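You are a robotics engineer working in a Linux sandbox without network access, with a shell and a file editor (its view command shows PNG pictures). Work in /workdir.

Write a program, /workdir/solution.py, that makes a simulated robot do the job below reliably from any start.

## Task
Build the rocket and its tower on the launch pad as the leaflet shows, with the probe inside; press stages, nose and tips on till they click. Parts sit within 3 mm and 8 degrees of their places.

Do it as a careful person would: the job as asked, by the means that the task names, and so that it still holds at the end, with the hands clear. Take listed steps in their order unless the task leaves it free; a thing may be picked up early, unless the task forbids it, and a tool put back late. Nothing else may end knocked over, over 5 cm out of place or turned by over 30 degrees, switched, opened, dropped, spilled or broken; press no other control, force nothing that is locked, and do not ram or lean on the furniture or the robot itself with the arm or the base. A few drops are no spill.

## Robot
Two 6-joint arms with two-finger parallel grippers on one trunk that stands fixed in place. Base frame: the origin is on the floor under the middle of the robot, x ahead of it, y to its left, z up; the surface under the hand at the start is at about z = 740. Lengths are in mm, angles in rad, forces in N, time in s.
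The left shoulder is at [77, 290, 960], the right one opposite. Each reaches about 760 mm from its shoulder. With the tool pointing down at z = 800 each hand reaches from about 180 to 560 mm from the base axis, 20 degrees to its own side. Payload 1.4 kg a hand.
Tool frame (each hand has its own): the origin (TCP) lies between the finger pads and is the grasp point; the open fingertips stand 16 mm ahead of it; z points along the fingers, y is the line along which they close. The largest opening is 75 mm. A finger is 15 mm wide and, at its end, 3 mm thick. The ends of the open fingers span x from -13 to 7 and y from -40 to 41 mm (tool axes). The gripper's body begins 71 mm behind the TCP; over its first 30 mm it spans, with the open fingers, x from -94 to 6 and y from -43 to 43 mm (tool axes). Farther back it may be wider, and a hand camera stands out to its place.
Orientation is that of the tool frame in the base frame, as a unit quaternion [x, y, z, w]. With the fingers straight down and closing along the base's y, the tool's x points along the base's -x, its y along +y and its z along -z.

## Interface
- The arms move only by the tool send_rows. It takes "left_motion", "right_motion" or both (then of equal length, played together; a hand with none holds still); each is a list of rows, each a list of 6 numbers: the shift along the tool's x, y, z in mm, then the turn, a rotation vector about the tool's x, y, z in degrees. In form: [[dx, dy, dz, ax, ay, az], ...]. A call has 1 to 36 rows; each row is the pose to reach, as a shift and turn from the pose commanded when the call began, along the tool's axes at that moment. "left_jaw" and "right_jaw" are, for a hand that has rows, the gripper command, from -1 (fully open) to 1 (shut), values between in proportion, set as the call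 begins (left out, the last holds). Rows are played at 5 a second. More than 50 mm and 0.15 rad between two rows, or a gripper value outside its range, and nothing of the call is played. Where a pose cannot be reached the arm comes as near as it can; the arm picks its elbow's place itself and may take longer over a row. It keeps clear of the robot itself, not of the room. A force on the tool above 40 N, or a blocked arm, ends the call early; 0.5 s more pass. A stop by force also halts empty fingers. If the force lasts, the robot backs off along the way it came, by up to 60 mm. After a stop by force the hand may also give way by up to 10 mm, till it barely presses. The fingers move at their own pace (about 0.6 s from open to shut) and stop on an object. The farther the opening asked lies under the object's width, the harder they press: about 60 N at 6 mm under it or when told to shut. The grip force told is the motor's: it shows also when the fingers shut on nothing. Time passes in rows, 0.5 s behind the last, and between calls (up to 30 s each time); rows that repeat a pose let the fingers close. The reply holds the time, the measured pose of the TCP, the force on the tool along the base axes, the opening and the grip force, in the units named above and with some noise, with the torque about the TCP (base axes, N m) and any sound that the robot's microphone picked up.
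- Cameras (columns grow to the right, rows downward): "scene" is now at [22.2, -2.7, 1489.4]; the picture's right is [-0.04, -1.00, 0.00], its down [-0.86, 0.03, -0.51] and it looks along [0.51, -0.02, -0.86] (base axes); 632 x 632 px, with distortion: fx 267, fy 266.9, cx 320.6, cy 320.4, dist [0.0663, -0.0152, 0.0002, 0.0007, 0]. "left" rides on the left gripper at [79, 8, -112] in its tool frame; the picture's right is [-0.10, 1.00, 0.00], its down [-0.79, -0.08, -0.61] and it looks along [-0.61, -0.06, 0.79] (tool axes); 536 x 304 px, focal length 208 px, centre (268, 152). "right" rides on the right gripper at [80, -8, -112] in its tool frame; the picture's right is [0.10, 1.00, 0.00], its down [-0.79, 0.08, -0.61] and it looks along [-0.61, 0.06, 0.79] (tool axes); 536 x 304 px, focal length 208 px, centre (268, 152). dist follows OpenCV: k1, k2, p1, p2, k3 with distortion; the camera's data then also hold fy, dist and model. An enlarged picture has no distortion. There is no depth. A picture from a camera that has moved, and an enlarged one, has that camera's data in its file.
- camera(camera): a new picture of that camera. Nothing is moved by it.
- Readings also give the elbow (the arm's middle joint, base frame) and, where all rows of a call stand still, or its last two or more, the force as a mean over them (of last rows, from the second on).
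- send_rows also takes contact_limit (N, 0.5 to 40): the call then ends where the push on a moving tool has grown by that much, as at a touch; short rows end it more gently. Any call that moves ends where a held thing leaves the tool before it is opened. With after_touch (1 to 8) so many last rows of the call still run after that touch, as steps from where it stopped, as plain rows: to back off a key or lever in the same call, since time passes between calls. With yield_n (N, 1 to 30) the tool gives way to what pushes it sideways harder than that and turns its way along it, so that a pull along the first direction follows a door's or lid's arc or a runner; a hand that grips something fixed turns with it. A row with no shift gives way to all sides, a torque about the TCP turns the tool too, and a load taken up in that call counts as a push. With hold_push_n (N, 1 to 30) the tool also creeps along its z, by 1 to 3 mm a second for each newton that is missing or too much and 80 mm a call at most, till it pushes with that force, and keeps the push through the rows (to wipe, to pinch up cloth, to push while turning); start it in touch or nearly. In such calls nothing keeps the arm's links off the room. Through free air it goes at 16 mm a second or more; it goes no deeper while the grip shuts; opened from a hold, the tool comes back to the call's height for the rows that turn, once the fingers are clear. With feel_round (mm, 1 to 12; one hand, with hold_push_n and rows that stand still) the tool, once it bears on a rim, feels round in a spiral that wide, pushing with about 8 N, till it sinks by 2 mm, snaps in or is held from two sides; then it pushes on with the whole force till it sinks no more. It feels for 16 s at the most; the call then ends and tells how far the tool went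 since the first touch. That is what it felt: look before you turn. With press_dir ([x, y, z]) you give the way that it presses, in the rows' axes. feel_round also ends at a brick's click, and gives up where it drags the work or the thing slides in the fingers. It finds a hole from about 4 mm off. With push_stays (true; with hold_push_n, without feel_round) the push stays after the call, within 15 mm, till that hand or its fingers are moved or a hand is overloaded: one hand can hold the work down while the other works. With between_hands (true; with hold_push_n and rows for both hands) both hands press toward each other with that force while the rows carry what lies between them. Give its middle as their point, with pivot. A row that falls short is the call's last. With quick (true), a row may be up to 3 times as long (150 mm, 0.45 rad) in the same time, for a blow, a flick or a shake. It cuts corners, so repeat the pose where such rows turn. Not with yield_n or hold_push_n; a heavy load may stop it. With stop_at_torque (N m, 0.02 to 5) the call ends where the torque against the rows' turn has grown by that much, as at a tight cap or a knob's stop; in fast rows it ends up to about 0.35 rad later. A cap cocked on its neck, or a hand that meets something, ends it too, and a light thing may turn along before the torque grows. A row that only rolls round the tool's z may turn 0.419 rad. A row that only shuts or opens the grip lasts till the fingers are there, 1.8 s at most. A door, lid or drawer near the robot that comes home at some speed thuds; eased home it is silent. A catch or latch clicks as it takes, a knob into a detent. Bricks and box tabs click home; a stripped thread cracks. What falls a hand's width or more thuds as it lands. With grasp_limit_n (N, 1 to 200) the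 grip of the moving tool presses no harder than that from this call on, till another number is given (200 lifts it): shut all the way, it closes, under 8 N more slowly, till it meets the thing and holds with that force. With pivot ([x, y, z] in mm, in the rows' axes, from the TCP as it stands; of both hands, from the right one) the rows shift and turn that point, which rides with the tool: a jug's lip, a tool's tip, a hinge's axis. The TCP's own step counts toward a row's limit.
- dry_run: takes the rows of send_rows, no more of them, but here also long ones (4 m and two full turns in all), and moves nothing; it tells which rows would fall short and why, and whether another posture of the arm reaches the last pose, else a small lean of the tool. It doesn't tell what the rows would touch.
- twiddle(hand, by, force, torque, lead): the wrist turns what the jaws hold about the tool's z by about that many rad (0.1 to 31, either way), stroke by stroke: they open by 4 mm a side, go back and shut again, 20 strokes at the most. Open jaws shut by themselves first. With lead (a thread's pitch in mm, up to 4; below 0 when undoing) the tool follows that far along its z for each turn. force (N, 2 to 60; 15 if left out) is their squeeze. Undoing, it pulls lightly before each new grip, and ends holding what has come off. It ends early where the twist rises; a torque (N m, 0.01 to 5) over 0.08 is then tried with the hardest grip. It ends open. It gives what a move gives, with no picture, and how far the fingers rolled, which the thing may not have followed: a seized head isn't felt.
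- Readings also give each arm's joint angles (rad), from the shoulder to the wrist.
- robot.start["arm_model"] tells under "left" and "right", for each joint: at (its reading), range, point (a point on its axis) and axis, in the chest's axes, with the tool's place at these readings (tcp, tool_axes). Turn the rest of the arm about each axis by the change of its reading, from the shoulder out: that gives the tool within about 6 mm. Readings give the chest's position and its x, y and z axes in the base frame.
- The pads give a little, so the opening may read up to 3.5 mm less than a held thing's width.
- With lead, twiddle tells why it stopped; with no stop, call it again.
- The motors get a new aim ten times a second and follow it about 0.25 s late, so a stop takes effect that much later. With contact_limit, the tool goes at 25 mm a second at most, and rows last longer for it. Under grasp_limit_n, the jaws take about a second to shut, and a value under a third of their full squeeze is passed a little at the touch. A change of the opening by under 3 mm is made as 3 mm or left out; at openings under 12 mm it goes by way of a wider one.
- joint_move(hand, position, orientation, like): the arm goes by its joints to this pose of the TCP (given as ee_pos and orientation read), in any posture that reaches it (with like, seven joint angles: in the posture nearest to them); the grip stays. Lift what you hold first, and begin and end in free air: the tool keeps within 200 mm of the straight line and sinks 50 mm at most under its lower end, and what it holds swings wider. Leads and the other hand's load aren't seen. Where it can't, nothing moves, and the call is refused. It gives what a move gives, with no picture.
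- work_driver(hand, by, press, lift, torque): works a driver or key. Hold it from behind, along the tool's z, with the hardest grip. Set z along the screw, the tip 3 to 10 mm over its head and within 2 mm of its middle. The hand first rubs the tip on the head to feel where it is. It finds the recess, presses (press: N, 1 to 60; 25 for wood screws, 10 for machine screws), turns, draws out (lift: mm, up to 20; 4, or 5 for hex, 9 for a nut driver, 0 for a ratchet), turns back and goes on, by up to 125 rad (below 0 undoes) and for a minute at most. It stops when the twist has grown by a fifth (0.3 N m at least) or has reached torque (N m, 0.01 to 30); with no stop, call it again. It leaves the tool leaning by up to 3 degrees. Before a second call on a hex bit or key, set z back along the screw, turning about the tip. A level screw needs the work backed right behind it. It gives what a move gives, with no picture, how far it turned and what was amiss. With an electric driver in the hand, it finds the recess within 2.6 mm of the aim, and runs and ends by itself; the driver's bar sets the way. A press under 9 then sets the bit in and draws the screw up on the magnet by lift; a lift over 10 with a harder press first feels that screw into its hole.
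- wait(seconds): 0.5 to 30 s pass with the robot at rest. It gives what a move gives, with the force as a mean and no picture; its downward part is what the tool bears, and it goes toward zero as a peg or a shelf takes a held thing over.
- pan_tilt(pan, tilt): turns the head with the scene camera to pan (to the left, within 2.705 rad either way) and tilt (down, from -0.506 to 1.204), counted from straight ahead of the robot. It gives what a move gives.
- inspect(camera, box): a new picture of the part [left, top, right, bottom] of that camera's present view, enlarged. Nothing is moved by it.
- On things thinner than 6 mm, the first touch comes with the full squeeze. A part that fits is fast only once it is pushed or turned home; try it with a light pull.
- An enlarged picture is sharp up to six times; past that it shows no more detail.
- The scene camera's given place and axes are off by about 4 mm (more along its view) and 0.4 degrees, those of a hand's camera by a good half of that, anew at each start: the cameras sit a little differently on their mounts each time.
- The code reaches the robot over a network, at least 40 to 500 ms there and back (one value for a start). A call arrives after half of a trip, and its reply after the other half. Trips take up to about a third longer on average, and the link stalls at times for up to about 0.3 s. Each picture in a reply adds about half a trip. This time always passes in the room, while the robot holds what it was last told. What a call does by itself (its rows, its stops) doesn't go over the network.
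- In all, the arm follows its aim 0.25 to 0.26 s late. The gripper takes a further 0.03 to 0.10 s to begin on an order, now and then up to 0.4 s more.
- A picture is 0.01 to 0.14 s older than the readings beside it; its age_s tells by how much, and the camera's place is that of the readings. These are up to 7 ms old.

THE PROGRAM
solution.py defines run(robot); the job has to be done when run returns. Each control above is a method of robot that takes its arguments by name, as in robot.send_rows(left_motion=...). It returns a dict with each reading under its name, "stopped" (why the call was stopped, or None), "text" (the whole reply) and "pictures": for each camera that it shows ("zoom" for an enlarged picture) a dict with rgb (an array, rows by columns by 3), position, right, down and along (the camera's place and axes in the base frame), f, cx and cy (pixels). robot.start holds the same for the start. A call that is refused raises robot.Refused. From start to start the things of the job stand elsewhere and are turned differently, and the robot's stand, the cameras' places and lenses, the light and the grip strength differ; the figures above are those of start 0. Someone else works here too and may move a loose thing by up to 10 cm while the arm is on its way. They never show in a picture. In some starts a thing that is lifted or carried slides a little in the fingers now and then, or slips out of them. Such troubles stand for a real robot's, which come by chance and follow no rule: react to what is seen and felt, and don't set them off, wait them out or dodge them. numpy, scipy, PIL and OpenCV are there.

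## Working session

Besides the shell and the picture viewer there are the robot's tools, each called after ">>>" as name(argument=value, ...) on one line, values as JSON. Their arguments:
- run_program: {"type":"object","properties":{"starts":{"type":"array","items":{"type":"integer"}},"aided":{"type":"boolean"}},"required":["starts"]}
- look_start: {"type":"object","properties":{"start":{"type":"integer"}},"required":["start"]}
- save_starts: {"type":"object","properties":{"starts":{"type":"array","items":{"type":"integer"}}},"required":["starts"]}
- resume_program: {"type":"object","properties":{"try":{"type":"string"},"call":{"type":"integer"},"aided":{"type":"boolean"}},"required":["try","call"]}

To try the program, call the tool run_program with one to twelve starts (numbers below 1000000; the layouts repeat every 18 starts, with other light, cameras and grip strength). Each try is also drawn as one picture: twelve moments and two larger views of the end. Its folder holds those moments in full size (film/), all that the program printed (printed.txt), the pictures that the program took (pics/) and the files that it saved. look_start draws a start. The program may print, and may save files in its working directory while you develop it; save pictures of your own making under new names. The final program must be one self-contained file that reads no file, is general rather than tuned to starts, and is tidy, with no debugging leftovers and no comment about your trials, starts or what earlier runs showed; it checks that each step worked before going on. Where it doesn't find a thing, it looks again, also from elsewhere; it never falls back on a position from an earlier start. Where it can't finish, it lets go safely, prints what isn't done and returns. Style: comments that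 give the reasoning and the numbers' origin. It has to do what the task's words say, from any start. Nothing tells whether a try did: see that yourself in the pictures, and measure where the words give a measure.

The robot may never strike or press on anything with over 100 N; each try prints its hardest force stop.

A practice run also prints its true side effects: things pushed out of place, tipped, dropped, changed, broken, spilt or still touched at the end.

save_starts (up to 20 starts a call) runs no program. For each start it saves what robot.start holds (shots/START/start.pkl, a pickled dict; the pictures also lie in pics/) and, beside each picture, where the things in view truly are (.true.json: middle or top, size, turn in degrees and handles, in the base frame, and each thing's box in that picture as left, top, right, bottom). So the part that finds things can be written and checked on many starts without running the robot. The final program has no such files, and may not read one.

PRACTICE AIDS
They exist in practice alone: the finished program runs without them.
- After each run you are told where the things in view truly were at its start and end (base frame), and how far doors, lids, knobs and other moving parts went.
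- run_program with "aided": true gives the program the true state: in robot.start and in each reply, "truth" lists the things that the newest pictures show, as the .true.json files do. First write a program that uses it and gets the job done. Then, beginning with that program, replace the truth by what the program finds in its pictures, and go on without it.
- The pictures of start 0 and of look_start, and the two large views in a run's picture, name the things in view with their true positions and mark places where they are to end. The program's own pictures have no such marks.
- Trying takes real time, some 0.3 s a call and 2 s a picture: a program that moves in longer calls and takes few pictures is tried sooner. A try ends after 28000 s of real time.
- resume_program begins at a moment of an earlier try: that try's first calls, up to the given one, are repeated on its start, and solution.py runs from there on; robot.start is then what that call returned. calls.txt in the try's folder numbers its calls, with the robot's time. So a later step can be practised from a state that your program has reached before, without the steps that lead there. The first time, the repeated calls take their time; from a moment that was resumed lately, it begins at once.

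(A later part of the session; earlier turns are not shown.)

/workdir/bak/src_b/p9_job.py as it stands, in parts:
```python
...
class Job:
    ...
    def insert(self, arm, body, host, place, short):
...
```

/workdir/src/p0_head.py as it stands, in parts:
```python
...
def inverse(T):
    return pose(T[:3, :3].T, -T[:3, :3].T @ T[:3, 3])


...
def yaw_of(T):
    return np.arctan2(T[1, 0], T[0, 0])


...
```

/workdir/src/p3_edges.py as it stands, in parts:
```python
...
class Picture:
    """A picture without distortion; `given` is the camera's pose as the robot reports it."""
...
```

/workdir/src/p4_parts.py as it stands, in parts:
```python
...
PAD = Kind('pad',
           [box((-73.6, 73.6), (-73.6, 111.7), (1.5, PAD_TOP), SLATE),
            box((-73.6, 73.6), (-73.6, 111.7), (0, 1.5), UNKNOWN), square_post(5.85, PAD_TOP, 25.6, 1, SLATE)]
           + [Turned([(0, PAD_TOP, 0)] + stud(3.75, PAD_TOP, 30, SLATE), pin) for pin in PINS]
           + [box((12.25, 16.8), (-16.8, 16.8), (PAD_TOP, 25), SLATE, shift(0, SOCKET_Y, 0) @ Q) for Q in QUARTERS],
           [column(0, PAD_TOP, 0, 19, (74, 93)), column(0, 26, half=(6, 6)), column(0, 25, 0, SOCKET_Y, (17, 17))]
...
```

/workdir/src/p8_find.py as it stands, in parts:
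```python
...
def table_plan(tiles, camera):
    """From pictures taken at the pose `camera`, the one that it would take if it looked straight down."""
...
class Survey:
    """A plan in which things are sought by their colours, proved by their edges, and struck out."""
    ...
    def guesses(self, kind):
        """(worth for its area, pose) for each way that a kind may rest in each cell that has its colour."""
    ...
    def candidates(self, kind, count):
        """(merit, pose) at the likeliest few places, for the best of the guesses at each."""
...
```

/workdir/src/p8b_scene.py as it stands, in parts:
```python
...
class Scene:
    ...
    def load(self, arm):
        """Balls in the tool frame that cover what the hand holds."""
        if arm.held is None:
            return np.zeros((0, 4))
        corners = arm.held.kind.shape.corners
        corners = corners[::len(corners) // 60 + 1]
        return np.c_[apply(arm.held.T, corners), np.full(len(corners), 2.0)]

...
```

```bash
cd /workdir; cat src/p6_arm.py | sed -n 1,306p
```

```text
# ---------------------------------------------------------------------------
# An arm: where its tool truly is, and how to bring it somewhere against the joints' friction
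# ---------------------------------------------------------------------------

STIFFNESS = np.array([80, 80, 80, 20, 10, 10.0])            # N m/rad: torque told over the joint's lag
FRICTION = np.array([0.55, 0.5, 1.0, 0.75, 0.72, 0.68]) * DEG   # lead that keeps an unloaded joint moving
FRICTION_PER_LOAD = np.array([0, 0.09, 0, 0.4, 0, 0]) * DEG     # more of it for each N m
STEP_SCATTER = np.array([0.12, 0.25, 0.3, 0.18, 0.1, 0.11]) * DEG   # a joint sticks and slips by this much
GIVE = np.array([0, 0.04, 0.03, 0.45, 0.5, 0]) * DEG        # the link behind a motor sags so much a N m
PLAY = np.array([0.16, 0.04, 0.01, 0.02, 0.06, 0.06]) * DEG     # and trails it by so much when driven
DRIFT = np.array([0.1, 0.06, 0.06, 0.12, 0.1, 0.1]) * DEG   # what these leave unexplained
JOINT_SETS = np.array(list(itertools.product((0.0, 1.0), repeat=6)))


def friction(q):
    return FRICTION + FRICTION_PER_LOAD * np.abs(gravity_torques(q))


def shortfall(q):
    """As the elbow nears straight, the hand truly stays behind its reading, toward the shoulder. This gives
    the way (..., 3) and the share of that, which falls to a third with each 11 degrees of bend."""
    places = joint_frames(q)[..., :3, 3]
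    bend = np.abs(q[..., 2:3] + np.arctan2(LINKS[2, 0], LINKS[2, 2]))
    return unit(places[..., 1, :] - places[..., 3, :]) * np.exp(-bend / (11 * DEG))


class Setback(Exception):
    """Something is not as expected: the table has to be looked at again before the next try."""


class Mishap(Setback):
    """A setback that says nothing against the way that was chosen."""


class Arm:
    """In the filter it has its shortfall, and four errors a joint: zero, give, play and a drift that fades with travel."""

    def __init__(self, robot, belief, name):
        self.robot, self.belief, self.name = robot, belief, name
        self.side = 1 if name == 'left' else -1
        self.base = shift(60, 300 * self.side, 960)
        self.shoulder = Frame(belief, None, self.base, spread((0.3, 0.7, 0.1), 3.5))
        self.errors = np.array([np.zeros(6), GIVE, PLAY, np.zeros(6)])
        self.short = 8.0
        self.slot = belief.enrol(self, 25)
        belief.reset(self.slot, np.diag(np.r_[10, np.array([1.2, 1.2, 1.2, 2.5, 2.5, 2.5]) * DEG, 0.6 * GIVE,
                                              0.5 * PLAY, DRIFT] ** 2))
        self.stickiness = np.ones((2, 6))       # a factor on the friction, learnt for each way of turning
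        self.in_step, self.calls = True, 0      # is `aim` the commanded pose? for how many calls has it been?
        self.q = self.aim = None
        self.held = self.width = None           # the body in the hand, and the opening that goes with it
        self.sound = self.slipped = False       # is the hold fit to seat it? has it given way?
        self.clicks = 0
        self.take_readings(robot.start)
        self.view = Picture(robot.start['pictures'][name])
        self.mount = inverse(self.base @ forward(self.q)) @ self.view.given
        self.mount_samples = 1
        self.camera = Frame(belief, self, self.mount, spread(0.3, 2.0))
        self.park = np.array([1.2 * self.side, -0.15, 0.15, -0.25, 0, 0])

    # -- where it is --

    def correct(self, step):
        self.short += step[0]
        self.errors += step[1:].reshape(4, 6)

    def error_terms(self, q, lead):
        return np.array([np.ones(6), gravity_torques(q), -np.clip(lead / (0.25 * DEG), -1, 1), np.ones(6)])

    def true_joints(self):
        return self.q + (self.errors * self.error_terms(self.q, self.aim - self.q)).sum(0)

    def root(self):
        return self.shoulder.world() @ shift(*self.short * shortfall(self.q))

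    def world(self):
        return self.root() @ forward(self.true_joints())

    def world_screws(self):
        return adjoint(self.root()) @ screws(self.true_joints())

    def jacobian(self):
        J = self.shoulder.jacobian()
        J[:, self.slot] = np.c_[np.r_[0, 0, 0, shortfall(self.q)],
                                np.tile(self.world_screws(), 4) * self.error_terms(self.q, self.aim - self.q).ravel()]
        return J

    def joints_for(self, T):
        """The readings at which the tool truly has the poses T; NaN where it cannot."""
        T = inverse(self.shoulder.world()) @ T
        T[..., :3, 3] -= max(self.short, 0) * shortfall(backward(T))
        q = backward(T)
        if q.ndim == 1 and np.isfinite(q).all():
            return q - (self.errors * self.error_terms(q, 0 * q)).sum(0)
        return q - self.errors[0]

    def set_joints(self, q, read_pose):
        """The pose that is read is finer than the joints' three decimals, and refines them."""
        T = self.base @ forward(q)
        J = adjoint(inverse(T) @ self.base) @ screws(q) / spread(0.05, 0.1)[:, None]
        miss = twist_of(inverse(T) @ read_pose) / spread(0.05, 0.1)
        q = q + np.linalg.solve(J.T @ J + np.eye(6) / (0.05 * DEG) ** 2, J.T @ miss)
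        if self.q is None:
            self.aim = q
        else:
            # The first joint crosses its play within half a degree; the rest changes with the posture.
            moved = np.abs(q - self.q)
            keep = np.exp(-moved.max() / (25 * DEG) - moved / (np.array([1, 6, 6, 3, 3, 3]) * DEG))
            drift = slice(self.slot.stop - 6, self.slot.stop)
            self.errors[3] *= keep
            self.belief.P[drift] *= keep[:, None]
            self.belief.P[:, drift] *= keep
            self.belief.P[drift, drift] += np.diag((1 - keep ** 2) * DRIFT ** 2)
            short = self.slot.start
            self.belief.P[short, short] += (1 - keep[2]) * max(6 ** 2 - self.belief.P[short, short], 0)
        self.q = q

    def take_readings(self, reply):
        a = reply[self.name + '_joint angles']
        q = np.array([-self.side * a[0], a[1], a[3] - np.pi / 2, a[4] - np.pi / 2,
                      self.side * (a[5] - np.pi / 2), self.side * a[6]])
        self.set_joints(q, pose(Rotation.from_quat(reply[self.name + '_orientation']).as_matrix(),
                                reply[self.name + '_ee_pos']))
        self.opening = reply[self.name + '_gripper_width']
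        self.listen(reply)

    def listen(self, reply):
        self.clicks += any(line.startswith('heard') and ('snap' in line or 'click' in line)
                           for line in reply['text'].splitlines())
        DEV.reply(self, reply)  # dev

    def loosen(self, angle):
        """Under a push the links give by more than is reckoned with."""
        drift = slice(self.slot.stop - 6, self.slot.stop)
        self.belief.P[drift, drift] += angle ** 2 * np.eye(6)

    def picture(self, box=None):
        """A picture from the hand. Its pose is the freshest reading of the arm."""
        reply = self.robot.inspect(camera=self.name, box=box) if box else self.robot.camera(camera=self.name)
        picture = Picture(reply['pictures']['zoom' if box else self.name])
        self.listen(reply)
        self.mount_samples += 1
        seen = inverse(self.base @ forward(self.q) @ self.mount) @ picture.given
        self.mount = self.mount @ small_pose(twist_of(seen) / self.mount_samples)
        self.set_joints(self.q, picture.given @ inverse(self.mount))
        return picture

    def own_shapes(self, tool):
        """What the hand's camera sees of the robot."""
        return [(shape, tool @ shift(0, side * self.opening / 2, 0))
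                for shape, side in zip(FINGER_SHAPES, (1, -1))] + [(PALM_SHAPE, tool), (CROSSBAR_SHAPE, np.eye(4))]

    # -- moving it --

    def send(self, aims, **options):
        """Plays joint aims as rows, with more rows put in where a step is too long for one. False if it was stopped."""
        path, last = [], self.aim
        for aim in np.clip(aims, Q_MIN - [0, 0, 0.06, 0, 0, 0], Q_MAX):
            step = twist_of(inverse(forward(last)) @ forward(aim))
            n = int(max(np.linalg.norm(step[:3]) / 0.135, np.linalg.norm(step[3:]) / 45) / (3 if 'quick' in options else 1)) + 1
            path += [last + (aim - last) * (k + 1) / n for k in range(n)]
            last = aim
        for k in range(0, len(path), 36):
            rows = [twist_of(T) for T in inverse(forward(self.aim)) @ forward(path[k:k + 36])]
            DEV.extra = (self.name, self.q, self.aim, np.array(path[k:k + 36]))  # dev
            reply = self.robot.send_rows(**{self.name + '_motion': [[*map(float, r[3:]), *map(float, r[:3] / DEG)]
                                                                    for r in rows]}, **options)
            self.aim, self.calls = path[k:k + 36][-1], self.calls + 1
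            self.take_readings(reply)
            if reply['stopped'] or 'out of reach' in reply['text']:
                self.aim, self.in_step = self.q, False
                self.resync()
                if self.held and 'left the tool' in str(reply['stopped']):
                    self.slipped = True
                    raise Mishap(f'the {self.held.kind.name} has slipped out')
                return False
        return True

    def resync(self):
        """Sets the commanded pose anew, by joint_move: after a stop it is not known, and rows, which are
        all relative, let it stray by a millimetre in some hundred calls. An elbow that has come
        too near to straight is bent again by drawing the hand in."""
        q = self.q
        if q[2] < Q_MIN[2]:
            q = backward(shift(*-3 * unit(joint_frames(q)[3, :3, 3])) @ forward(q))
        T = self.base @ forward(q)
        like = [-self.side * q[0], q[1], 0, q[2] + np.pi / 2, q[3] + np.pi / 2, self.side * q[4] + np.pi / 2, self.side * q[5]]
        try:
            reply = self.robot.joint_move(hand=self.name, position=T[:3, 3].tolist(), like=[*map(float, like)],
                                          orientation=Rotation.from_matrix(T[:3, :3]).as_quat().tolist())
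        except self.robot.Refused as refusal:  # dev
            DEV.log('    !! refused', refusal)  # dev
            return  # dev
        except self.robot.Refused:
            return
        self.aim, self.in_step, self.calls = q, True, 0
        self.take_readings(reply)

    def lead(self, q, way):
        """How far the aim has to run ahead of joints that turn this way (+1, -1 or 0)."""
        return way * friction(q) * np.where(way > 0, *self.stickiness)

    def follow(self, waypoints, step, free=True, again=True, **options):
        """Goes through joint waypoints at `step` mm a row (one number, or one a waypoint), speeding up and
        slowing down gently. Where the way is `free`, how short it falls corrects the leads."""
        points = np.vstack([self.q, np.clip(waypoints, Q_MIN, Q_MAX)])
        dense = np.vstack([np.linspace(a, b, 8, endpoint=False) for a, b in itertools.pairwise(points)] + [points[-1]])
        tools = forward(dense)
        strides = np.maximum(np.linalg.norm(np.diff(tools[:, :3, 3], axis=0), axis=1),
                             np.linalg.norm(np.diff(tools[:, :3, :3], axis=0), axis=(1, 2)) * 220) + 1e-9
        along = np.cumsum(strides) - strides / 2
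        limits = np.repeat(np.broadcast_to(step, len(waypoints)), 8) ** 2.0
        limits[[0, -1]] = np.minimum(limits[[0, -1]], [0.4 * limits[0], 16])
        # From row to row the pace changes by 7 mm at most.
        pace = np.sqrt((limits + 14 * np.abs(along - along[:, None])).min(1))
        rows = np.r_[0, np.cumsum(strides / pace)]
        times = np.linspace(0, rows[-1], int(rows[-1]) + 2)[1:]
        path = np.array([np.interp(times, rows, joint) for joint in dense.T]).T
        aims, way, reached = [], np.zeros(6), self.q
        for q, ahead in zip(path, np.vstack([path[1:], path[-1:]])):
            starts = np.abs(ahead - reached) > 0.06 * DEG
            way = np.where(starts, np.sign(ahead - reached), way)
            reached = np.where(starts, q, reached)
            aims.append(q + self.lead(q, way))
        start, goal = self.q, points[-1]
        # At rest the joints are left unloaded, but for the first one: it stays on one side of its play.
        rest = np.zeros(6)
        rest[0] = 0.25 * DEG * (way[0] or np.sign(self.aim[0] - self.q[0]))
        if not self.send(aims + [aims[-1], goal + rest], **options):
            raise Setback(f'the {self.name} arm was stopped on its way')
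        astray = np.linalg.norm(twist_of(inverse(forward(goal)) @ forward(self.q)) / spread(6, 30)) > 1
        if astray and again and self.in_step:
            return self.follow([goal], 8.0, free=False, again=False)     # a stretched arm lags, or swings too far
        if astray or not self.in_step:
            self.in_step = False
            self.resync()
            raise Setback(f'the {self.name} arm did not get where it was sent')
        if free:
            self.learn(way * (np.abs(goal - start) > 0.06 * DEG), start, goal)

    def learn(self, way, start, goal):
        """A joint that fell short needs more lead; one that did not even start, at least 0.2 degrees more."""
        short = np.clip((goal - self.q) * way, -0.5 * DEG, 0.6 * DEG)
        stuck = np.abs(self.q - start) < np.minimum(0.3 * np.abs(goal - start), 0.15 * DEG)
        more = 0.4 * np.where(stuck, np.maximum(short, 0.5 * DEG), short) / friction(goal)
        self.stickiness = np.clip(self.stickiness + more * [way > 0, way < 0], 0.4, 2.5)

    def joints_above(self, T, height):
        """The joints for the highest pose, up to `height` mm over T, that the arm reaches."""
        for h in np.arange(height, -3, -3):
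            q = self.joints_for(shift(0, 0, h) @ T)
            if np.isfinite(q).all() and (q > Q_MIN).all() and (q < Q_MAX).all():
                return q
        raise Setback(f'the {self.name} arm does not reach')

    def line_to(self, T, step=15.0, free=True):
        """Moves the tool straight to a pose, or as far toward it as the arm reaches."""
        start = self.world()
        twist = twist_of(inverse(start) @ T)
        n = int(np.linalg.norm(twist[3:]) / 8) + 1
        path = np.array([self.joints_for(start @ small_pose(twist * (k + 1) / n)) for k in range(n)])
        path = path[((path > Q_MIN - 0.03) & (path < Q_MAX + 0.03)).all(1)]
        if len(path):
            self.follow(path, step, free)

    def miss(self, T, point):
        """The turn and the shift of a point of the tool (base axes) that would bring it to T,
        and what each joint does toward them."""
        now = self.world()
        place = apply(now, point)
        turn = Rotation.from_matrix(T[:3, :3] @ now[:3, :3].T).as_rotvec()
        return np.r_[turn, apply(T, point) - place], adjoint(shift(*-place)) @ self.world_screws()

    def nudge(self, miss, J, weigh):
        """One small correction; True if none is needed. `weigh` takes a miss to multiples of what
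        is allowed. Each joint that moves adds its scatter, so the best set of joints is sought."""
        miss, J = weigh @ miss, weigh @ J
        if miss @ miss < 1:
            return True
        lever = (J * J).sum(0)
        sets = J * JOINT_SETS[:, None]
        steps = np.linalg.solve(sets.transpose(0, 2, 1) @ sets + np.diag(1e-4 * lever + 0.05 / DEG ** 2),
                                (miss @ sets)[..., None])[..., 0]
        cost = ((miss - steps @ J.T) ** 2).sum(1) + 0.5 * JOINT_SETS @ (lever * STEP_SCATTER ** 2)
        step = steps[1 + cost[1:].argmin()]
        self.follow([self.q + np.where(step == 0, 0, np.sign(step) * np.maximum(np.abs(step), 0.1 * DEG))], 15.0)
        return False

    def jaw(self, opening):
        """The option of send_rows that sets an opening (mm; 0 squeezes)."""
        return {self.name + '_jaw': float(np.clip(1 - 2 * opening / FULL_OPENING, -1, 1))}

    def grip(self, opening):
        self.send([self.aim], **self.jaw(opening))

    def push(self, q, force, point, jab=False):
        """Aims so far beyond the joints q that their springs put a pure force (N, base axes) on a point of
        the tool. It comes and goes in small steps, since the joints do not all follow equally fast."""
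        J = adjoint(shift(*-apply(self.world(), point))) @ self.world_screws()
        aim = q + J[3:].T @ force / 1000 * (1 / STIFFNESS + GIVE)
        if jab:
            return self.send([aim] * 3, quick=True)
        rows = int(np.linalg.norm(J[3:] @ (aim - self.aim)) / 7) + 2
        return self.send([*np.linspace(self.aim, aim, rows + 1)[1:], aim])
```

```bash
cd /workdir; cat src/p7_plan.py; grep -h "travel\|##" runs/038_start67/log.txt | cut -c1-200; cat tj.py
```

```text
# ---------------------------------------------------------------------------
# Planning: which hand, which grip, and where to put a part down if one grip cannot do it all.
# Everything stands on the table, so a hand that is clear at a pose is clear straight above it too.
# ---------------------------------------------------------------------------

FINGER_GAP = 5.0        # mm of air on each side of a part that the open fingers need at the least
MOVE_COST = 6.0         # an extra put-down counts as much as a tight and stretched grip
# Safety margins (mm) grow from the fingertips, whose place is known best, toward the arm.
HAND_MARGINS = np.r_[np.tile(0.8 + 0.04 * (16 - FINGER_BALLS[:, 2]), 2), np.full(len(HAND_BALLS), 5.0)]
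BALL_GROUPS = [HAND_MARGINS < 1.4, (HAND_MARGINS >= 1.4) & (HAND_MARGINS < 5), HAND_MARGINS >= 5]


# Columns round the robot's crossbar, mast and arm mounts that it keeps its hands out of, mapped with dry_run.
OWN_FRAME = np.array([(0, 0, 0, 166, 480, 0, 860), (0, 0, 0, 0, 0, 61, 1600)]
                     + [(65, y, 0, 0, 0, 65, 1005) for y in (-300, 300)], float)
FRAME_BALLS = np.r_[HAND_BALLS, [(0, y, z, 10) for y in (-20, 20) for z in (8, -40)]]


def frame_air(arm, q):
    """Air between the robot's frame and the hand as the robot reckons it, less the 10 mm that an aim runs ahead."""
    tools = arm.base @ forward(q)
    centres = FRAME_BALLS[:, :3] @ tools[:, :3, :3].transpose(0, 2, 1) + tools[:, None, :3, 3]
    return (distances(centres, OWN_FRAME) - FRAME_BALLS[:, 3]).min(1) - 10


def clearances(centres, radii, room):
    """Air (n, m) round balls (n, m, 3): over the table and from the columns near them."""
    air = centres[..., 2] - TABLE_Z
    if len(centres):
        low, high = centres.min((0, 1)), centres.max((0, 1))
        reach = room[:, 3:6].sum(1)[:, None] + radii.max() + 30
        near = room[((room[:, :2] > low[:2] - reach) & (room[:, :2] < high[:2] + reach)).all(1)
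                    & (room[:, 6] > (centres[..., 2] - radii).min() - 30)]
        for k in range(0, len(centres), 64):
            air[k:k + 64] = np.minimum(air[k:k + 64], distances(centres[k:k + 64], near))
    return air - radii


def posture_cost(q):
    """Rises toward the joints' ends, where a correction or a push has no room."""
    room = np.minimum(q - Q_MIN, Q_MAX - q) - [0.05, 0.05, 0.03, 0.05, 0.06, 0.08]
    cost = (np.exp(-np.maximum(room, 0) / [0.1, 0.1, 0.22, 0.12, 0.15, 0.1]) * [2, 2, 4, 3, 3, 2]).sum(-1)
    # The elbow's last 20 degrees add only 8 mm of reach, and there the readings are least true.
    cost += 12 * np.exp(-np.maximum(room[..., 2], 0) / 0.11) + 0.4 * q[..., 4] ** 2
    return np.where((room > 0).all(-1), cost, np.inf)


def strain(q, points):
    """The robot ends a call when a joint lags by about 10 degrees. This passes 1 where a push of
    28 N (a usual click) straight down at `points`, in the arm's frame, would bring one that far."""
    frames = joint_frames(q)
    axes = np.stack([frames[:, k, :3, axis] for k, axis in enumerate(AXES)], 1)
    torques = np.cross(axes, points - frames[:, :6, :3, 3])[..., 2] * 28 / 1000
    return ((torques / STIFFNESS / (10 * DEG)) ** 4).sum(1)


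def hand_cost(tools, openings, room):
    centres, radii = hand_balls(tools, openings)
    air = clearances(centres, radii + HAND_MARGINS, room)
    least = np.array([air[:, group].min(1) for group in BALL_GROUPS])
    return np.where((least > 0).all(0), (2.5 * np.exp(-np.maximum(least, 0) / [[2], [3], [8]])).sum(0), np.inf)


class Router:
    """Weighs the ways of handling one part. `grips` are tool poses in its frame; if a hand holds it,
    that hold is the last of them. `troubles` are the (arm, tool pose) at which something has gone wrong."""

    def __init__(self, arms, kind, troubles=(), held=None):
        self.arms, self.kind, self.troubles = arms, kind, troubles
        self.grips, self.widths, self.sound = kind.grips, kind.widths, kind.sound
        if held is not None:
            # A hold that is there already is not given up for a millimetre less air at its release.
            self.grips = np.r_[self.grips, [inverse(held.T)]]
            self.widths, self.sound = np.r_[self.widths, held.parent.opening - 2], np.r_[self.sound, held.parent.sound]

    def costs(self, T, room, rise, pressed):
        """For the part at T: the cost (arm, grip) of holding it there and up to `rise` mm higher,
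        and which of its like turns gives that cost."""
        tools = T @ self.kind.alike[:, None] @ self.grips
        lean = np.arctan2(-tools[..., 2, 0], -tools[..., 2, 2])
        level = np.abs(tools[..., 2, 1])
        # The hand's camera sees a part and what is under it best at a lean of about 25 degrees.
        base = ((lean - 25 * DEG) / (35 * DEG)) ** 2 + 8 * level + 3 * ~self.sound
        possible = (level < 0.7) & (lean > -55 * DEG) & (lean < 101 * DEG)
        openings = np.broadcast_to(self.widths, base.shape)[possible] + 2 * FINGER_GAP
        tools = tools[possible]
        # The crossbar hides a part that lies close under it from a camera behind the fingers.
        sight = tools[:, None, :3] @ np.array([(60, 0, -84, 1), (40, 0, -56, 1)])[..., None]
        base[possible] += 3 * np.exp(-distances(sight[..., 0], OWN_FRAME[:1]).min(1) / 6)
        costs = np.full((len(self.arms),) + base.shape, np.inf)
        for cost, arm in zip(costs, self.arms):
            q = arm.joints_for(tools)
            with np.errstate(invalid='ignore'):
                c = base[possible] + np.maximum(posture_cost(q),
                                                0.7 * posture_cost(arm.joints_for(shift(0, 0, rise) @ tools)))
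                if pressed:
                    c += np.fmin(strain(q, apply(inverse(arm.base), T[:3, 3])), 8)
            for trouble in (T for other, T in self.troubles if other is arm):
                c += 4 * np.exp(-(((tools - trouble)[:, :3] / [0.35, 0.35, 0.35, 30]) ** 2).sum((1, 2)))
            ok = np.isfinite(c)
            if ok.any():
                c[ok] += hand_cost(tools[ok], openings[ok], room)
                ok = np.isfinite(c)
            if ok.any():
                air = np.minimum(clearances(*link_balls(arm.base, q[ok]), room).min(1) - 12, frame_air(arm, q[ok]))
                c[ok] += np.where(air > 0, 2 * np.exp(-np.maximum(air, 0) / 8), np.inf)
            cost[possible] = c
        return costs.min(1), costs.argmin(1)

    def station(self, T, room, rise=None, shorts=(0.0,), pressed=False):
        rise = rise or 0.5 * self.kind.height + 25
        found = [self.costs(shift(0, 0, short) @ T, room, rise - short, pressed) for short in shorts]
        costs = np.array([cost + short / 8 for (cost, _), short in zip(found, shorts)])
        best = costs.argmin(0)
        return Station(T, costs.min(0), np.choose(best, [turn for _, turn in found]), np.array(shorts)[best], False)

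    def seat(self, T, room):
        station = self.station(T, room, self.kind.depth + 10, (0, 6, 12, 18) if self.kind is FIN else (0,), self.kind.clicks)
        return station._replace(cost=np.where(self.sound, station.cost, np.inf), seat=True)

    def hand(self, arm):
        cost = np.full((len(self.arms), len(self.grips)), np.inf)
        cost[self.arms.index(arm), -1] = 0
        return Station(None, cost, None, None, False)

    def between(self, spots, room, lying):
        """Stations at the freest of the spots before each arm and between the arms, at all turns;
        with the part lying too, if it does so now."""
        air = np.minimum(distances(spots, room), 110)
        air[air < self.kind.shape.radius * 0.5 + 25] = -np.inf
        stations = []
        for y in 3 * (0, 280, -280):
            merit = air - 0.2 * np.linalg.norm(spots[:, :2] - (400, y), axis=1)
            if np.isfinite(merit.max()):
                spot = spots[merit.argmax()]
                air[np.linalg.norm(spots - spot, axis=1) < 100] = -np.inf
                for rest in [np.eye(4)] + lying:
                    stations += [self.station(on_table(*spot[:2], yaw * DEG) @ rest, room)
                                 for yaw in range(0, 360 // len(self.kind.alike) if rest[2, 2] > 0.99 else 360, 15)]
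        return [station for station in stations if np.isfinite(station.cost.min())]


# A pose at which a part may be taken or left. For each arm and grip it has a cost, the like turn of the
# part that this needs, and how far short of the pose it is let go where the fingers cannot follow (a fin).
Station = collections.namedtuple('Station', 'T cost turn short seat')


def best_move(start, end):
    cost = start.cost + end.cost
    return cost.min(), np.unravel_index(cost.argmin(), cost.shape)


def best_detour(start, end, stations):
    """The cost of the cheapest way by one or two of the stations, and the first of them."""
    if not stations:
        return np.inf, None
    costs = np.array([s.cost.ravel() for s in stations])
    onward = (costs + end.cost.ravel()).min(1)
    onward = np.minimum(onward, [((costs + c).min(1) + onward).min() + MOVE_COST for c in costs])
    total = (costs + start.cost.ravel()).min(1) + MOVE_COST + onward
    return total.min(), stations[total.argmin()]


def climb(arm, q):
    """Joints on a way up from q in steps of 20 mm: straight up, and toward the shoulder where the arm is too short."""
    T = forward(q)
    inward, back, way = -unit(T[:2, 3]), 0, [q]
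    for up in range(20, 260, 20):
        while not (higher := backward(shift(*inward * back, up) @ T))[2] > Q_MIN[2] + up / 1000 and back < 300:
            back += 5
        if np.isfinite(higher).all():
            way.append(np.clip(higher, Q_MIN, Q_MAX))
    return np.array(way)


def travel_path(arm, goal, room, load):
    """A way from where the arm is up, across and down to the joints `goal`, and the pace (mm a row)
    that the air along it allows. `load` are balls in the tool frame."""
    widened = room + [0, 0, 0, 0, 0, 80, 0]     # a thing may have been moved since it was last seen

    def survey(q):
        """The air at each of some joints, and a cost for it. A fast tool strays by centimetres."""
        tools = arm.shoulder.world() @ forward(q + arm.errors[0])
        carried = load[:, :3] @ tools[:, :3, :3].transpose(0, 2, 1) + tools[:, None, :3, 3], load[:, 3]
        centres, radii = zip(hand_balls(tools, arm.opening), link_balls(arm.base, q), carried)
        centres, radii = np.concatenate(centres, 1), np.concatenate(radii)
        air = np.minimum(clearances(centres, radii, room).min(1), frame_air(arm, q) + 10)
        unsafe = clearances(centres[:, ::4], radii[::4], widened).min(1) < 10
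        return air, np.maximum(35 - air, 0) ** 2 / 15 + 200 * (air < 3) + 4 * unsafe

    def across(a, b):
        return np.linspace(a, b, int(np.abs(b - a) @ [500, 500, 400, 250, 180, 130] / 25) + 3)[1:-1]

    def effort(a, b):
        return np.abs(b - a) @ [30, 30, 30, 12, 9, 6]

    def climbing(way):
        """Going straight up or down is safe however little air there is."""
        places = forward(way)[:, :2, 3]
        return np.cumsum(2 + np.clip(np.linalg.norm(places - places[0], axis=1) / 10, 0.05, 1) * survey(way)[1])

    ups, downs = climb(arm, arm.q), climb(arm, goal)
    leave, arrive = climbing(ups), climbing(downs)
    best = np.inf, None
    for bound, i, j in sorted((leave[i] + arrive[j] + effort(a, b), i, j)
                              for i, a in enumerate(ups) for j, b in enumerate(downs) if i % 2 == j % 2 == 0):
        if bound < best[0]:
            middle = np.vstack([ups[i], across(ups[i], downs[j]), downs[j]])
            total = bound + survey(middle)[1].sum()
            if total < best[0]:
                best = total, np.vstack([ups[1:i], middle, downs[:j][::-1]])
    DEV.log('    travel', len(best[1]), survey(best[1])[0].round()[::2].astype(int))  # dev
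    return best[1], np.clip(0.8 * survey(best[1])[0], 8, 45)
    travel 40 [121 120 120 120 120 121 121 121 121 121 122 122 123 123 124 125 126 126 127 128]
    travel 57 [169 174 174 174 174 174 174 174 174 174 172 170 169 167 166 165 164 163 163 162 162 162 162 162 163 163 164 164 128]
    travel 53 [148 166 165 164 164 163 162 161 161 160 159 159 158 158 158 158 158 150 124  94  67  45  33  36  46  44  45]
    travel 54 [ 47  46  47  37  34  45  66  93 121 148 155 155 155 156 156 156 157 157 158 159 159 160 161 162 163 164 146]
    travel 53 [145 163 162 161 161 160 159 159 158 158 157 157 157 156 156 156 156 157 157 157 158 133 108  86  72  67  62]
    travel 54 [ 61  67  71  85 106 132 159 159 158 158 158 158 158 158 158 158 159 159 159 160 160 161 162 162 163 164 146]
    travel 54 [147 174 174 174 174 174 174 174 174 174 174 174 174 174 174 174 174 169 140 113  90  74  70  73  60  47  44]
    travel 52 [ 53  52  64  59  56  65  86 111 139 168 174 174 174 174 174 174 174 174 174 174 174 174 174 174 174 146]
    travel 51 [146 164 163 163 163 163 163 164 164 164 164 164 165 165 166 167 168 170 171 173 160 134 111  91  80  75]
    travel 52 [ 74  81  91 109 132 158 172 170 169 168 166 165 165 164 164 164 164 163 163 163 163 163 163 163 164 146]
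    travel 40 [128 129 130 131 132 134 136 137 139 141 143 146 149 152 155 159 163 168 172 174]
    travel 40 [174 174 169 164 160 156 153 149 146 144 141 139 137 136 134 133 131 130 129 128]
    travel 39 [146 164 162 161 160 159 159 159 159 159 159 160 161 162 163 165 167 170 173 174]
    travel 40 [174 171 169 166 164 162 161 160 159 159 159 159 158 159 159 160 161 162 163 146]
    travel 53 [147 174 174 174 174 174 174 174 174 174 174 174 174 174 174 174 174 174 174 174 174 118  59  46  41  30  22]
    travel 53 [ 24  36  44  50  81 146 174 174 174 174 174 174 174 174 174 174 174 174 174 174 174 174 174 174 174 164 128]
    travel 50 [129 129 130 131 132 133 134 136 138 141 144 148 152 156 160 165 170 174 174 174 170 142 114  86  61]
    travel 50 [ 49  71  98 126 154 174 174 174 173 168 163 158 153 149 145 142 139 136 134 132 131 130 130 129 128]
    travel 76 [128 127 127 126 126 125 125 125 124 124 124 124 124 123 123 123 123 123 123 123 123 123 123 123 123 115  96  76  55  37  20   8   0  -1   4   4   4   4]
    travel 28 [  4   4   4   1  -4  -8 -13 -16 -17 -17 -18 -19 -20 -20]
    ## 45 send_rows left hand out of reach, approached as far as the arm can: row 31 (row 31: the arm would meet the robot's body; short by 4.0 mm and 0.035 rad)
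    self.travel(arm, np.clip(q, Q_MIN, Q_MAX))
  File "solution.py", line 1908, in travel
    arm.follow(*travel_path(arm, q, self.room(arm.held), self.load(arm)), **options)
import sys;sys.path.insert(0,'/workdir')
from tr import *
np.set_printoptions(precision=2,suppress=True,linewidth=200,formatter={'float':lambda x:'%5.1f'%x})
D=np.pi/180
for n,name,k,r,e in trace(sys.argv[1]):
    if e and int(sys.argv[2])<=n<=int(sys.argv[3]):
        arm,q0,aim0,path=e;q=joints(r,arm)
        print(n,len(path),'q',q/D,'want',(path[-1]-q0)/D,'lead',(path[max(-2,-len(path))]-path[-1])/D,'err',(q-path[-1])/D)
```

```bash
cd /workdir; grep "found" runs/038_start67/log.txt | cut -c1-120; ls runs/038_start67; cat src/p8_find.py
```

```text
  found tip [343.24  33.26 740.  ] 1.0 was -
  found booster [393.31   2.15 740.  ] 1.0 was -
  found tip [429.35 -54.12 740.  ] 1.0 was -
  found rack [426.38 106.08 739.99] 1.0 was -
  found tip [ 413.43 -158.51  740.  ] 1.0 was -
  found probe [376.05 264.55 740.  ] 1.0 was -
  found collar [325.29 366.59 740.  ] 1.0 was -
  found booster [496.89 210.53 740.  ] 1.0 was -
  found upper tank [480.21 288.52 740.  ] 1.0 was -
  found booster [ 567.36 -204.08  740.  ] 1.0 was -
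  found tip [ 564.89 -252.4   740.  ] 1.0 was -
  found lower tank [407.92 466.61 740.  ] 1.0 was -
  found tower arm [627.32 -85.76 740.  ] 1.0 was -
  found tail [560.77 342.72 740.  ] 1.0 was -
  found booster [677.59 -42.95 740.  ] 1.0 was -
  found tower [675.09 200.61 740.  ] 1.0 was -
  found nose [699.08 322.61 769.31] -0.41 was -
  found upper tank [480.16 261.2  740.  ] 1.0 was [478.93 291.6  740.  ]
  found tail [560.83 313.76 740.  ] 1.0 was [559.18 345.96 740.  ]
  found nose [702.26 291.11 769.31] -0.41 was [695.8  330.52 769.22]
calls.txt
film
film.png
log.txt
ov
pics
printed.txt
scenes2.pkl
solution.py
tiles.pkl
trace.pkl
# ---------------------------------------------------------------------------
# Finding things: enlarged pictures from the head are joined into one plan of the table
# ---------------------------------------------------------------------------

# All that the arms can reach (mm), and behind it what stands up from there; a pixel is 1 mm.
PLAN_X, PLAN_Y = (160, 870), (-700, 700)
ON_TABLE = spread((0.02, 0.02, 4), (3, 3, 0.1))


def table_plan(tiles, camera):
    """From pictures taken at the pose `camera`, the one that it would take if it looked straight down."""
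    eye = camera[:3, 3]
    size = int(np.ptp(PLAN_Y)), int(np.ptp(PLAN_X))
    plan = Picture(dict(rgb=np.zeros((size[1], size[0], 3)), f=eye[2] - TABLE_Z, position=eye,
                        cx=PLAN_Y[1] - eye[1], cy=PLAN_X[1] - eye[0],
                        right=(0, -1, 0), down=(-1, 0, 0), along=(0, 0, -1)))
    plan.turn, plan.faintest, plan.any_colour = inverse(camera) @ plan.given, 0.2, False
    total = 1e-6
    for tile in tiles:
        H = plan.lens() @ plan.turn[:3, :3].T @ np.linalg.inv(tile.lens())
        inset = np.minimum.outer(*(np.minimum(np.arange(n), np.arange(n)[::-1]) for n in tile.size[::-1]))
        weight = cv2.warpPerspective(inset.astype(np.float32) ** 2, H, size)[..., None]
        plan.rgb += weight * cv2.warpPerspective(cv2.GaussianBlur(tile.rgb, (0, 0), 0.6), H, size)
        total += weight
    plan.rgb /= total
    # The table's wood fills most of the plan, and so tells the colour of the light.
    warm = plan.rgb[..., 0] > 1.3 * plan.rgb[..., 2] + 20
    if warm.sum() < 2000:
        raise Setback('the table does not show')
    plan.rgb *= TOPS[WOOD] / np.median(plan.rgb[warm], axis=0)
    return plan


def likeness(rgb, colour):
    """How well each pixel passes for a colour in some light, from 0 to 1."""
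    dark = 0.7 * WALLS[colour]
    span = 1.25 * TOPS[colour] - dark
    expected = dark + np.clip((rgb - dark) @ span / (span @ span), 0, 1)[..., None] * span
    off = np.linalg.norm(rgb - expected, axis=-1) / (0.1 * np.linalg.norm(expected, axis=-1) + 8)
    return 1 / (1 + off ** 4)


def liking(T):
    """From above, a lying cone can look like a standing one; most parts stand."""
    return 1.0 if T[2, 2] > 0.99 else 0.75


class Survey:
    """A plan in which things are sought by their colours, proved by their edges, and struck out."""

    def __init__(self, plan, rng, pad=None):
        self.plan, self.camera, self.rng, self.pad = plan, plan.given, rng, pad
        self.eye = self.camera[:3, 3]
        rgb = cv2.GaussianBlur(plan.rgb, (0, 0), 0.8)
        # Of the parts, only the yellow lattice of the tower has no one colour.
        self.like = np.array([likeness(rgb, colour or YELLOW) for colour in range(len(TOPS))])
        self.unexplained = np.ones(rgb.shape[:2], np.float32)
        self.things = []
        self.notes = []  # dev
        wood = cv2.morphologyEx((self.like[WOOD] > 0.5).astype(np.uint8), cv2.MORPH_OPEN, np.ones((9, 9)))
        if not wood.any():
            raise Setback('the table does not show')
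        outline = max(cv2.findContours(wood, cv2.RETR_EXTERNAL, cv2.CHAIN_APPROX_SIMPLE)[0], key=cv2.contourArea)
        self.table = cv2.fillConvexPoly(np.zeros_like(wood), cv2.convexHull(outline), 1)
        # Where parts may stand: among the wood, with the notches closed that they make in its outline.
        # The far half keeps its wide notches: the leaflet stands there, with pictures of parts on it.
        wood = cv2.morphologyEx(cv2.fillPoly(np.zeros_like(wood), [outline], 1), cv2.MORPH_CLOSE, np.ones((75, 75)))
        wood[len(wood) // 2:] = self.table[len(wood) // 2:]
        self.ground = cv2.erode(wood, np.ones((9, 9)))

    def pixels(self, points):
        return self.plan.pixels(apply(inverse(self.camera), points))

    def points(self, pixels, z=TABLE_Z):
        rays = self.plan.rays(np.reshape(pixels, (-1, 2))) @ self.camera[:3, :3].T
        return self.eye + rays * (z - self.eye[2]) / rays[:, 2:]

    def draw(self, shape, T, step=None):
        """Pixels on a thing and just round it (as wood), their heights, colours and area each."""
        corners = np.clip(self.pixels(apply(T, shape.corners)), -100, self.plan.size + 100)
        step = step or max(np.sqrt(np.prod(np.ptp(corners, axis=0))) / 15, 1)
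        grid = np.meshgrid(*(np.arange(a - 2 * step, b + 2 * step, step)
                             for a, b in zip(corners.min(0).round(), corners.max(0))))
        pixels = np.stack(grid, -1).reshape(-1, 2)
        rays = self.plan.rays(pixels) @ self.camera[:3, :3].T
        depth, which, colour, _ = cast([(shape, T)], self.eye, rays)
        near = cv2.dilate((which == 0).reshape(grid[0].shape).astype(np.uint8), np.ones((3, 3))).ravel() > 0
        return pixels[near], (self.eye[2] + depth * rays[:, 2])[near], colour[near], step ** 2

    def strike_out(self, shape, T):
        self.things.append((shape, T))
        pixels, _, colour, _ = self.draw(shape, T, 1)
        keep = self.plan.inside(pixels) & (colour != WOOD)
        u, v = pixels[keep].astype(int).T
        explained = np.zeros_like(self.unexplained)
        explained[v, u] = np.minimum(2 * self.like[colour[keep], v, u], 1)
        self.unexplained *= 1 - cv2.dilate(explained, np.ones((4, 4)))

    def worth(self, shape, T, shifts):
        """For each shift of a thing: the area (mm2) that it explains, less twice what gainsays it."""
        pixels, z, colour, area = self.draw(shape, T)
        scale = self.plan.f / (self.eye[2] - z)
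        moved = pixels + (shifts @ self.camera[:2, :2])[:, None] * scale[:, None]
        u, v = np.moveaxis(np.clip(moved + 0.5, 0, self.plan.size - 1).astype(int), -1, 0)
        like, wood = self.like[colour, v, u], self.like[WOOD, v, u]
        gain = np.where(colour == WOOD, like - 0.8, np.where(colour == UNKNOWN, like, like - (1 - like) * (0.5 + wood)))
        return (gain * self.unexplained[v, u]).sum(1) * area, (colour != WOOD).sum() * area

    def onto_pad(self, shape, T):
        """What seems to lie on the table within the pad's outline lies on the pad, nearer to the camera."""
        ray = apply(T, shape.centre) - self.eye
        raised = shift(*ray * PAD_TOP / ray[2]) @ T
        if self.pad is not None and distances(apply(raised, shape.centre) * [1, 1, 0], PAD.room(self.pad)) == 0:
            return raised
        return T

    def guesses(self, kind):
        """(worth for its area, pose) for each way that a kind may rest in each cell that has its colour."""
        found = []
        for rest in kind.rests:
            period = 360 // len(kind.alike) if rest[2, 2] > 0.99 else 360
            rest = shift(*-apply(rest, kind.shape.centre)[:2], 0) @ rest
            colours = self.draw(kind.shape, on_table(450, 0) @ rest)[2]
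            main = np.bincount(colours[colours != WOOD]).argmax()
            coloured = (self.like[main] > np.maximum(self.like[WOOD], 0.5)) * self.unexplained
            v, u = np.nonzero(cv2.blur(coloured, (15, 15))[::4, ::4] > 0.18)
            places = self.points(4 * np.c_[u, v], apply(rest, kind.shape.centre)[2] + TABLE_Z)[:, :2]
            u, v = np.clip(self.pixels(np.c_[places, np.full(len(places), TABLE_Z)]), 0, self.plan.size - 1).astype(int).T
            places = places[self.ground[v, u] > 0]
            cells = (places // 70) @ [100, 1]
            for cell in np.unique(cells):
                middle = places[cells == cell].mean(0)
                shifts = places[cells == cell] - middle
                for yaw in np.arange(0, period, 15) * DEG:
                    worth, area = self.worth(kind.shape, on_table(*middle, yaw) @ rest, shifts)
                    if worth.max() > 0.05 * area:
                        T = on_table(*middle + shifts[worth.argmax()], yaw) @ rest
                        found.append((worth.max() / area * liking(rest), self.onto_pad(kind.shape, T)))
        return found

    def prove(self, kind, T, sigma=ON_TABLE):
        """Fits a guess to the edges. Gives its pose and its merit: its worth, scaled down by the edges not met."""
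        pivot = shift(*apply(T, kind.shape.centre))
        fit = Fit(self.plan, self.camera, [(kind.shape, T)] + self.things, [0], pivot, np.diag(sigma ** 2), self.rng)
        T = fit.poses()[0]
        worth, area = self.worth(kind.shape, T, np.zeros((1, 2)))
        self.last = worth[0] / area, fit.share  # dev
        return worth[0] * fit.share ** 2 * liking(T) * (fit.share > 0.45 and worth[0] > 0.15 * area), T

    def candidates(self, kind, count):
        """(merit, pose) at the likeliest few places, for the best of the guesses at each."""
        guesses = sorted(self.guesses(kind), key=lambda guess: -guess[0])
        found = []
        while guesses and len(found) < count:
            centres = np.array([apply(T, kind.shape.centre) for _, T in guesses])
            here = np.linalg.norm(centres - centres[0], axis=1) < 25
            tries = [T for (worth, T), near in zip(guesses, here) if near and worth > 0.7 * guesses[0][0]]
            tries = [T for T in tries if T[2, 2] > 0.99][:5] + [T for T in tries if T[2, 2] <= 0.99][:3]
            found.append(max((self.prove(kind, T) for T in tries), key=lambda option: option[0]))
            guesses = [guess for guess, near in zip(guesses, here) if not near]
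        return found

    def find(self, wanted):
        """Finds things of the kinds in the list `wanted`. Gives a list of (kind, pose)."""
        wanted, found = list(wanted), []
        for kinds, spare in (({PAD}, 4), (set(wanted), 4), (set(wanted), 12)):
            options = [(merit, kind, T) for kind in dict.fromkeys(wanted) if kind in kinds
                       for merit, T in self.candidates(kind, wanted.count(kind) + spare) if merit > 0]
            while options:
                options.sort(key=lambda option: option[0])
                merit, kind, T = options.pop()
                # What was struck out meanwhile may have taken its colours, or hidden its edges.
                fresh, T = self.prove(kind, T, 0.3 * ON_TABLE) if kind in wanted else (0, T)
                if fresh > 0.7 * merit:
                    self.notes.append(self.last)  # dev
                    self.strike_out(kind.shape, T)
                    wanted.remove(kind)
                    found.append((kind, T))
                elif fresh > 0:
                    options.append((fresh, kind, T))
        return found

    def clutter(self):
        """Columns for whatever else is on the table, from the near edges of its outline. They rise in steps
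        at 15 degrees from upright: the leaflet leans back by about 25, and parts may stand close before it."""
        foreign = (self.like[WOOD] < 0.3).astype(np.uint8) & cv2.erode(self.table, np.ones((15, 15)))
        for shape, T in self.things:
            outline = cv2.convexHull(self.pixels(apply(T, shape.corners)).round().astype(np.int32))
            cv2.polylines(cv2.fillConvexPoly(foreign, outline, 0), [outline], True, 0, 9)
        foreign[PLAN_X[1] - 260:] = 0       # the robot's own frame shows there
        foreign = cv2.morphologyEx(foreign, cv2.MORPH_OPEN, np.ones((11, 11)))
        columns = []
        for outline in cv2.findContours(foreign, cv2.RETR_EXTERNAL, cv2.CHAIN_APPROX_SIMPLE)[0]:
            corners = self.points(cv2.approxPolyDP(cv2.convexHull(outline), 2, True))[:, :2]
            size = np.ptp(corners, axis=0).max()
            for a, b in zip(corners, np.roll(corners, 1, 0)):
                middle, inward = (a + b) / 2, unit(b - a)[::-1] * [1, -1]
                inward *= np.sign(inward @ (corners.mean(0) - middle))
                if inward @ unit(middle - self.eye[:2]) > 0.2:
                    columns += [(*middle + (back + 10) * inward, np.arctan2(*(b - a)[::-1]), np.linalg.norm(b - a) / 2,
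                                 10, 0, TABLE_Z + top)
                                for back, top in ((0, 45), (12, 110), (30, 200), (55, 350)) if top < 2.5 * size]
        return np.array(columns).reshape(-1, 7)

    def spots(self):
        """A grid of places well inside the table, where a part may be put down."""
        inner = cv2.erode(self.table, np.ones((81, 81)), borderValue=0)
        v, u = np.nonzero(inner[::20, ::20])
        return self.points(20 * np.c_[u, v])
```

View /workdir/runs/038_start67/ov/001.jpg

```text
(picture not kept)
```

```bash
cd /workdir; cat lib.py; grep -n "TOPS\|WALLS" src/p[0-5]*.py | head; sed -n '/^TOPS/,/^$/p' src/p1_shapes.py; cat > tmp/t60.py <<'E'
import sys;sys.path.insert(0,'/workdir')
from lib import *
import glob
np.set_printoptions(precision=2,suppress=True,linewidth=200)
for run in sys.argv[1:]:
    tiles=[Picture(t) for t in pickle.load(open(f'runs/{run}/tiles.pkl','rb'))]
    cam=tiles[0].given@inverse(tiles[0].turn)
    plan=table_plan(tiles,cam)
    s=Survey(plan,np.random.default_rng(0))
    g=sorted(s.guesses(PAD),key=lambda g:-g[0])
    print(run,len(g),[(round(w,2),T[:2,3].round(),round(np.degrees(yaw_of(T)))) for w,T in g[:4]])
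    for m,T in s.candidates(PAD,3): print('   ',m,T[:3,3],s.last)
    print(plan.rgb[300:330,600:620].mean((0,1)))
E
OMP_NUM_THREADS=1 python3 tmp/t60.py 038_start67 038_start68
```

```text
import glob,pickle,time,os,sys
for _f in sorted(glob.glob('/workdir/src/p*.py'))+['/workdir/hooks.py']: exec(compile(open(_f).read(),_f,'exec'))
np.set_printoptions(precision=2,suppress=True,linewidth=170)
DEV.f=sys.stdout;DEV.save=False
src/p1_shapes.py:10:WALLS = np.array([(0, 0, 0), (135, 98, 31), (108, 77, 52), (159, 149, 143), (118, 36, 32), (41, 65, 121), (39, 32, 29),
src/p1_shapes.py:13:TOPS = np.array([(0, 0, 0), (205, 163, 74), (154, 113, 77), (220, 219, 218), (169, 44, 46), (51, 94, 180), (56, 55, 56),
src/p3_edges.py:57:    return depth, which, colour, WALLS[colour] + (TOPS - WALLS)[colour] * upward[:, None]
TOPS = np.array([(0, 0, 0), (205, 163, 74), (154, 113, 77), (220, 219, 218), (169, 44, 46), (51, 94, 180), (56, 55, 56),
                 (220, 183, 46), (36, 40, 66), (171, 170, 173), (92, 93, 101), (108, 106, 112), (48, 47, 48),
                 (205, 163, 74)], np.float32)
EDGE_STEP = 1.6     # mm between the points at which an edge is looked for

038_start67 201 [(np.float64(1.04), array([551.,  70.]), 180), (np.float64(1.04), array([551.,  31.]), 0), (np.float64(0.85), array([551.,  51.]), 0), (np.float64(0.85), array([551.,  89.]), 180)]
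    0.0 [549.86  70.6  740.  ] (np.float64(0.4462137179904514), np.float64(0.32397688225308724))
    0.0 [549.97  50.96 739.99] (np.float64(0.4462137179904514), np.float64(0.32397688225308724))
    0.0 [510.09  70.84 740.  ] (np.float64(0.4462137179904514), np.float64(0.32397688225308724))
[ 94.15  95.14 102.54]
038_start68 153 [(np.float64(1.05), array([512.,  66.]), 180), (np.float64(1.05), array([512.,  28.]), 0), (np.float64(0.85), array([512.,  51.]), 0), (np.float64(0.84), array([512.,  89.]), 180)]
    16063.594164360431 [508.93  67.33 740.01] (np.float64(0.3787282423539595), np.float64(0.03052713504038695))
    0.0 [508.69  28.59 740.  ] (np.float64(0.3787282423539595), np.float64(0.03052713504038695))
    0.0 [475.64  56.43 740.  ] (np.float64(0.3787282423539595), np.float64(0.03052713504038695))
[ 92.06  94.02 100.77]
```

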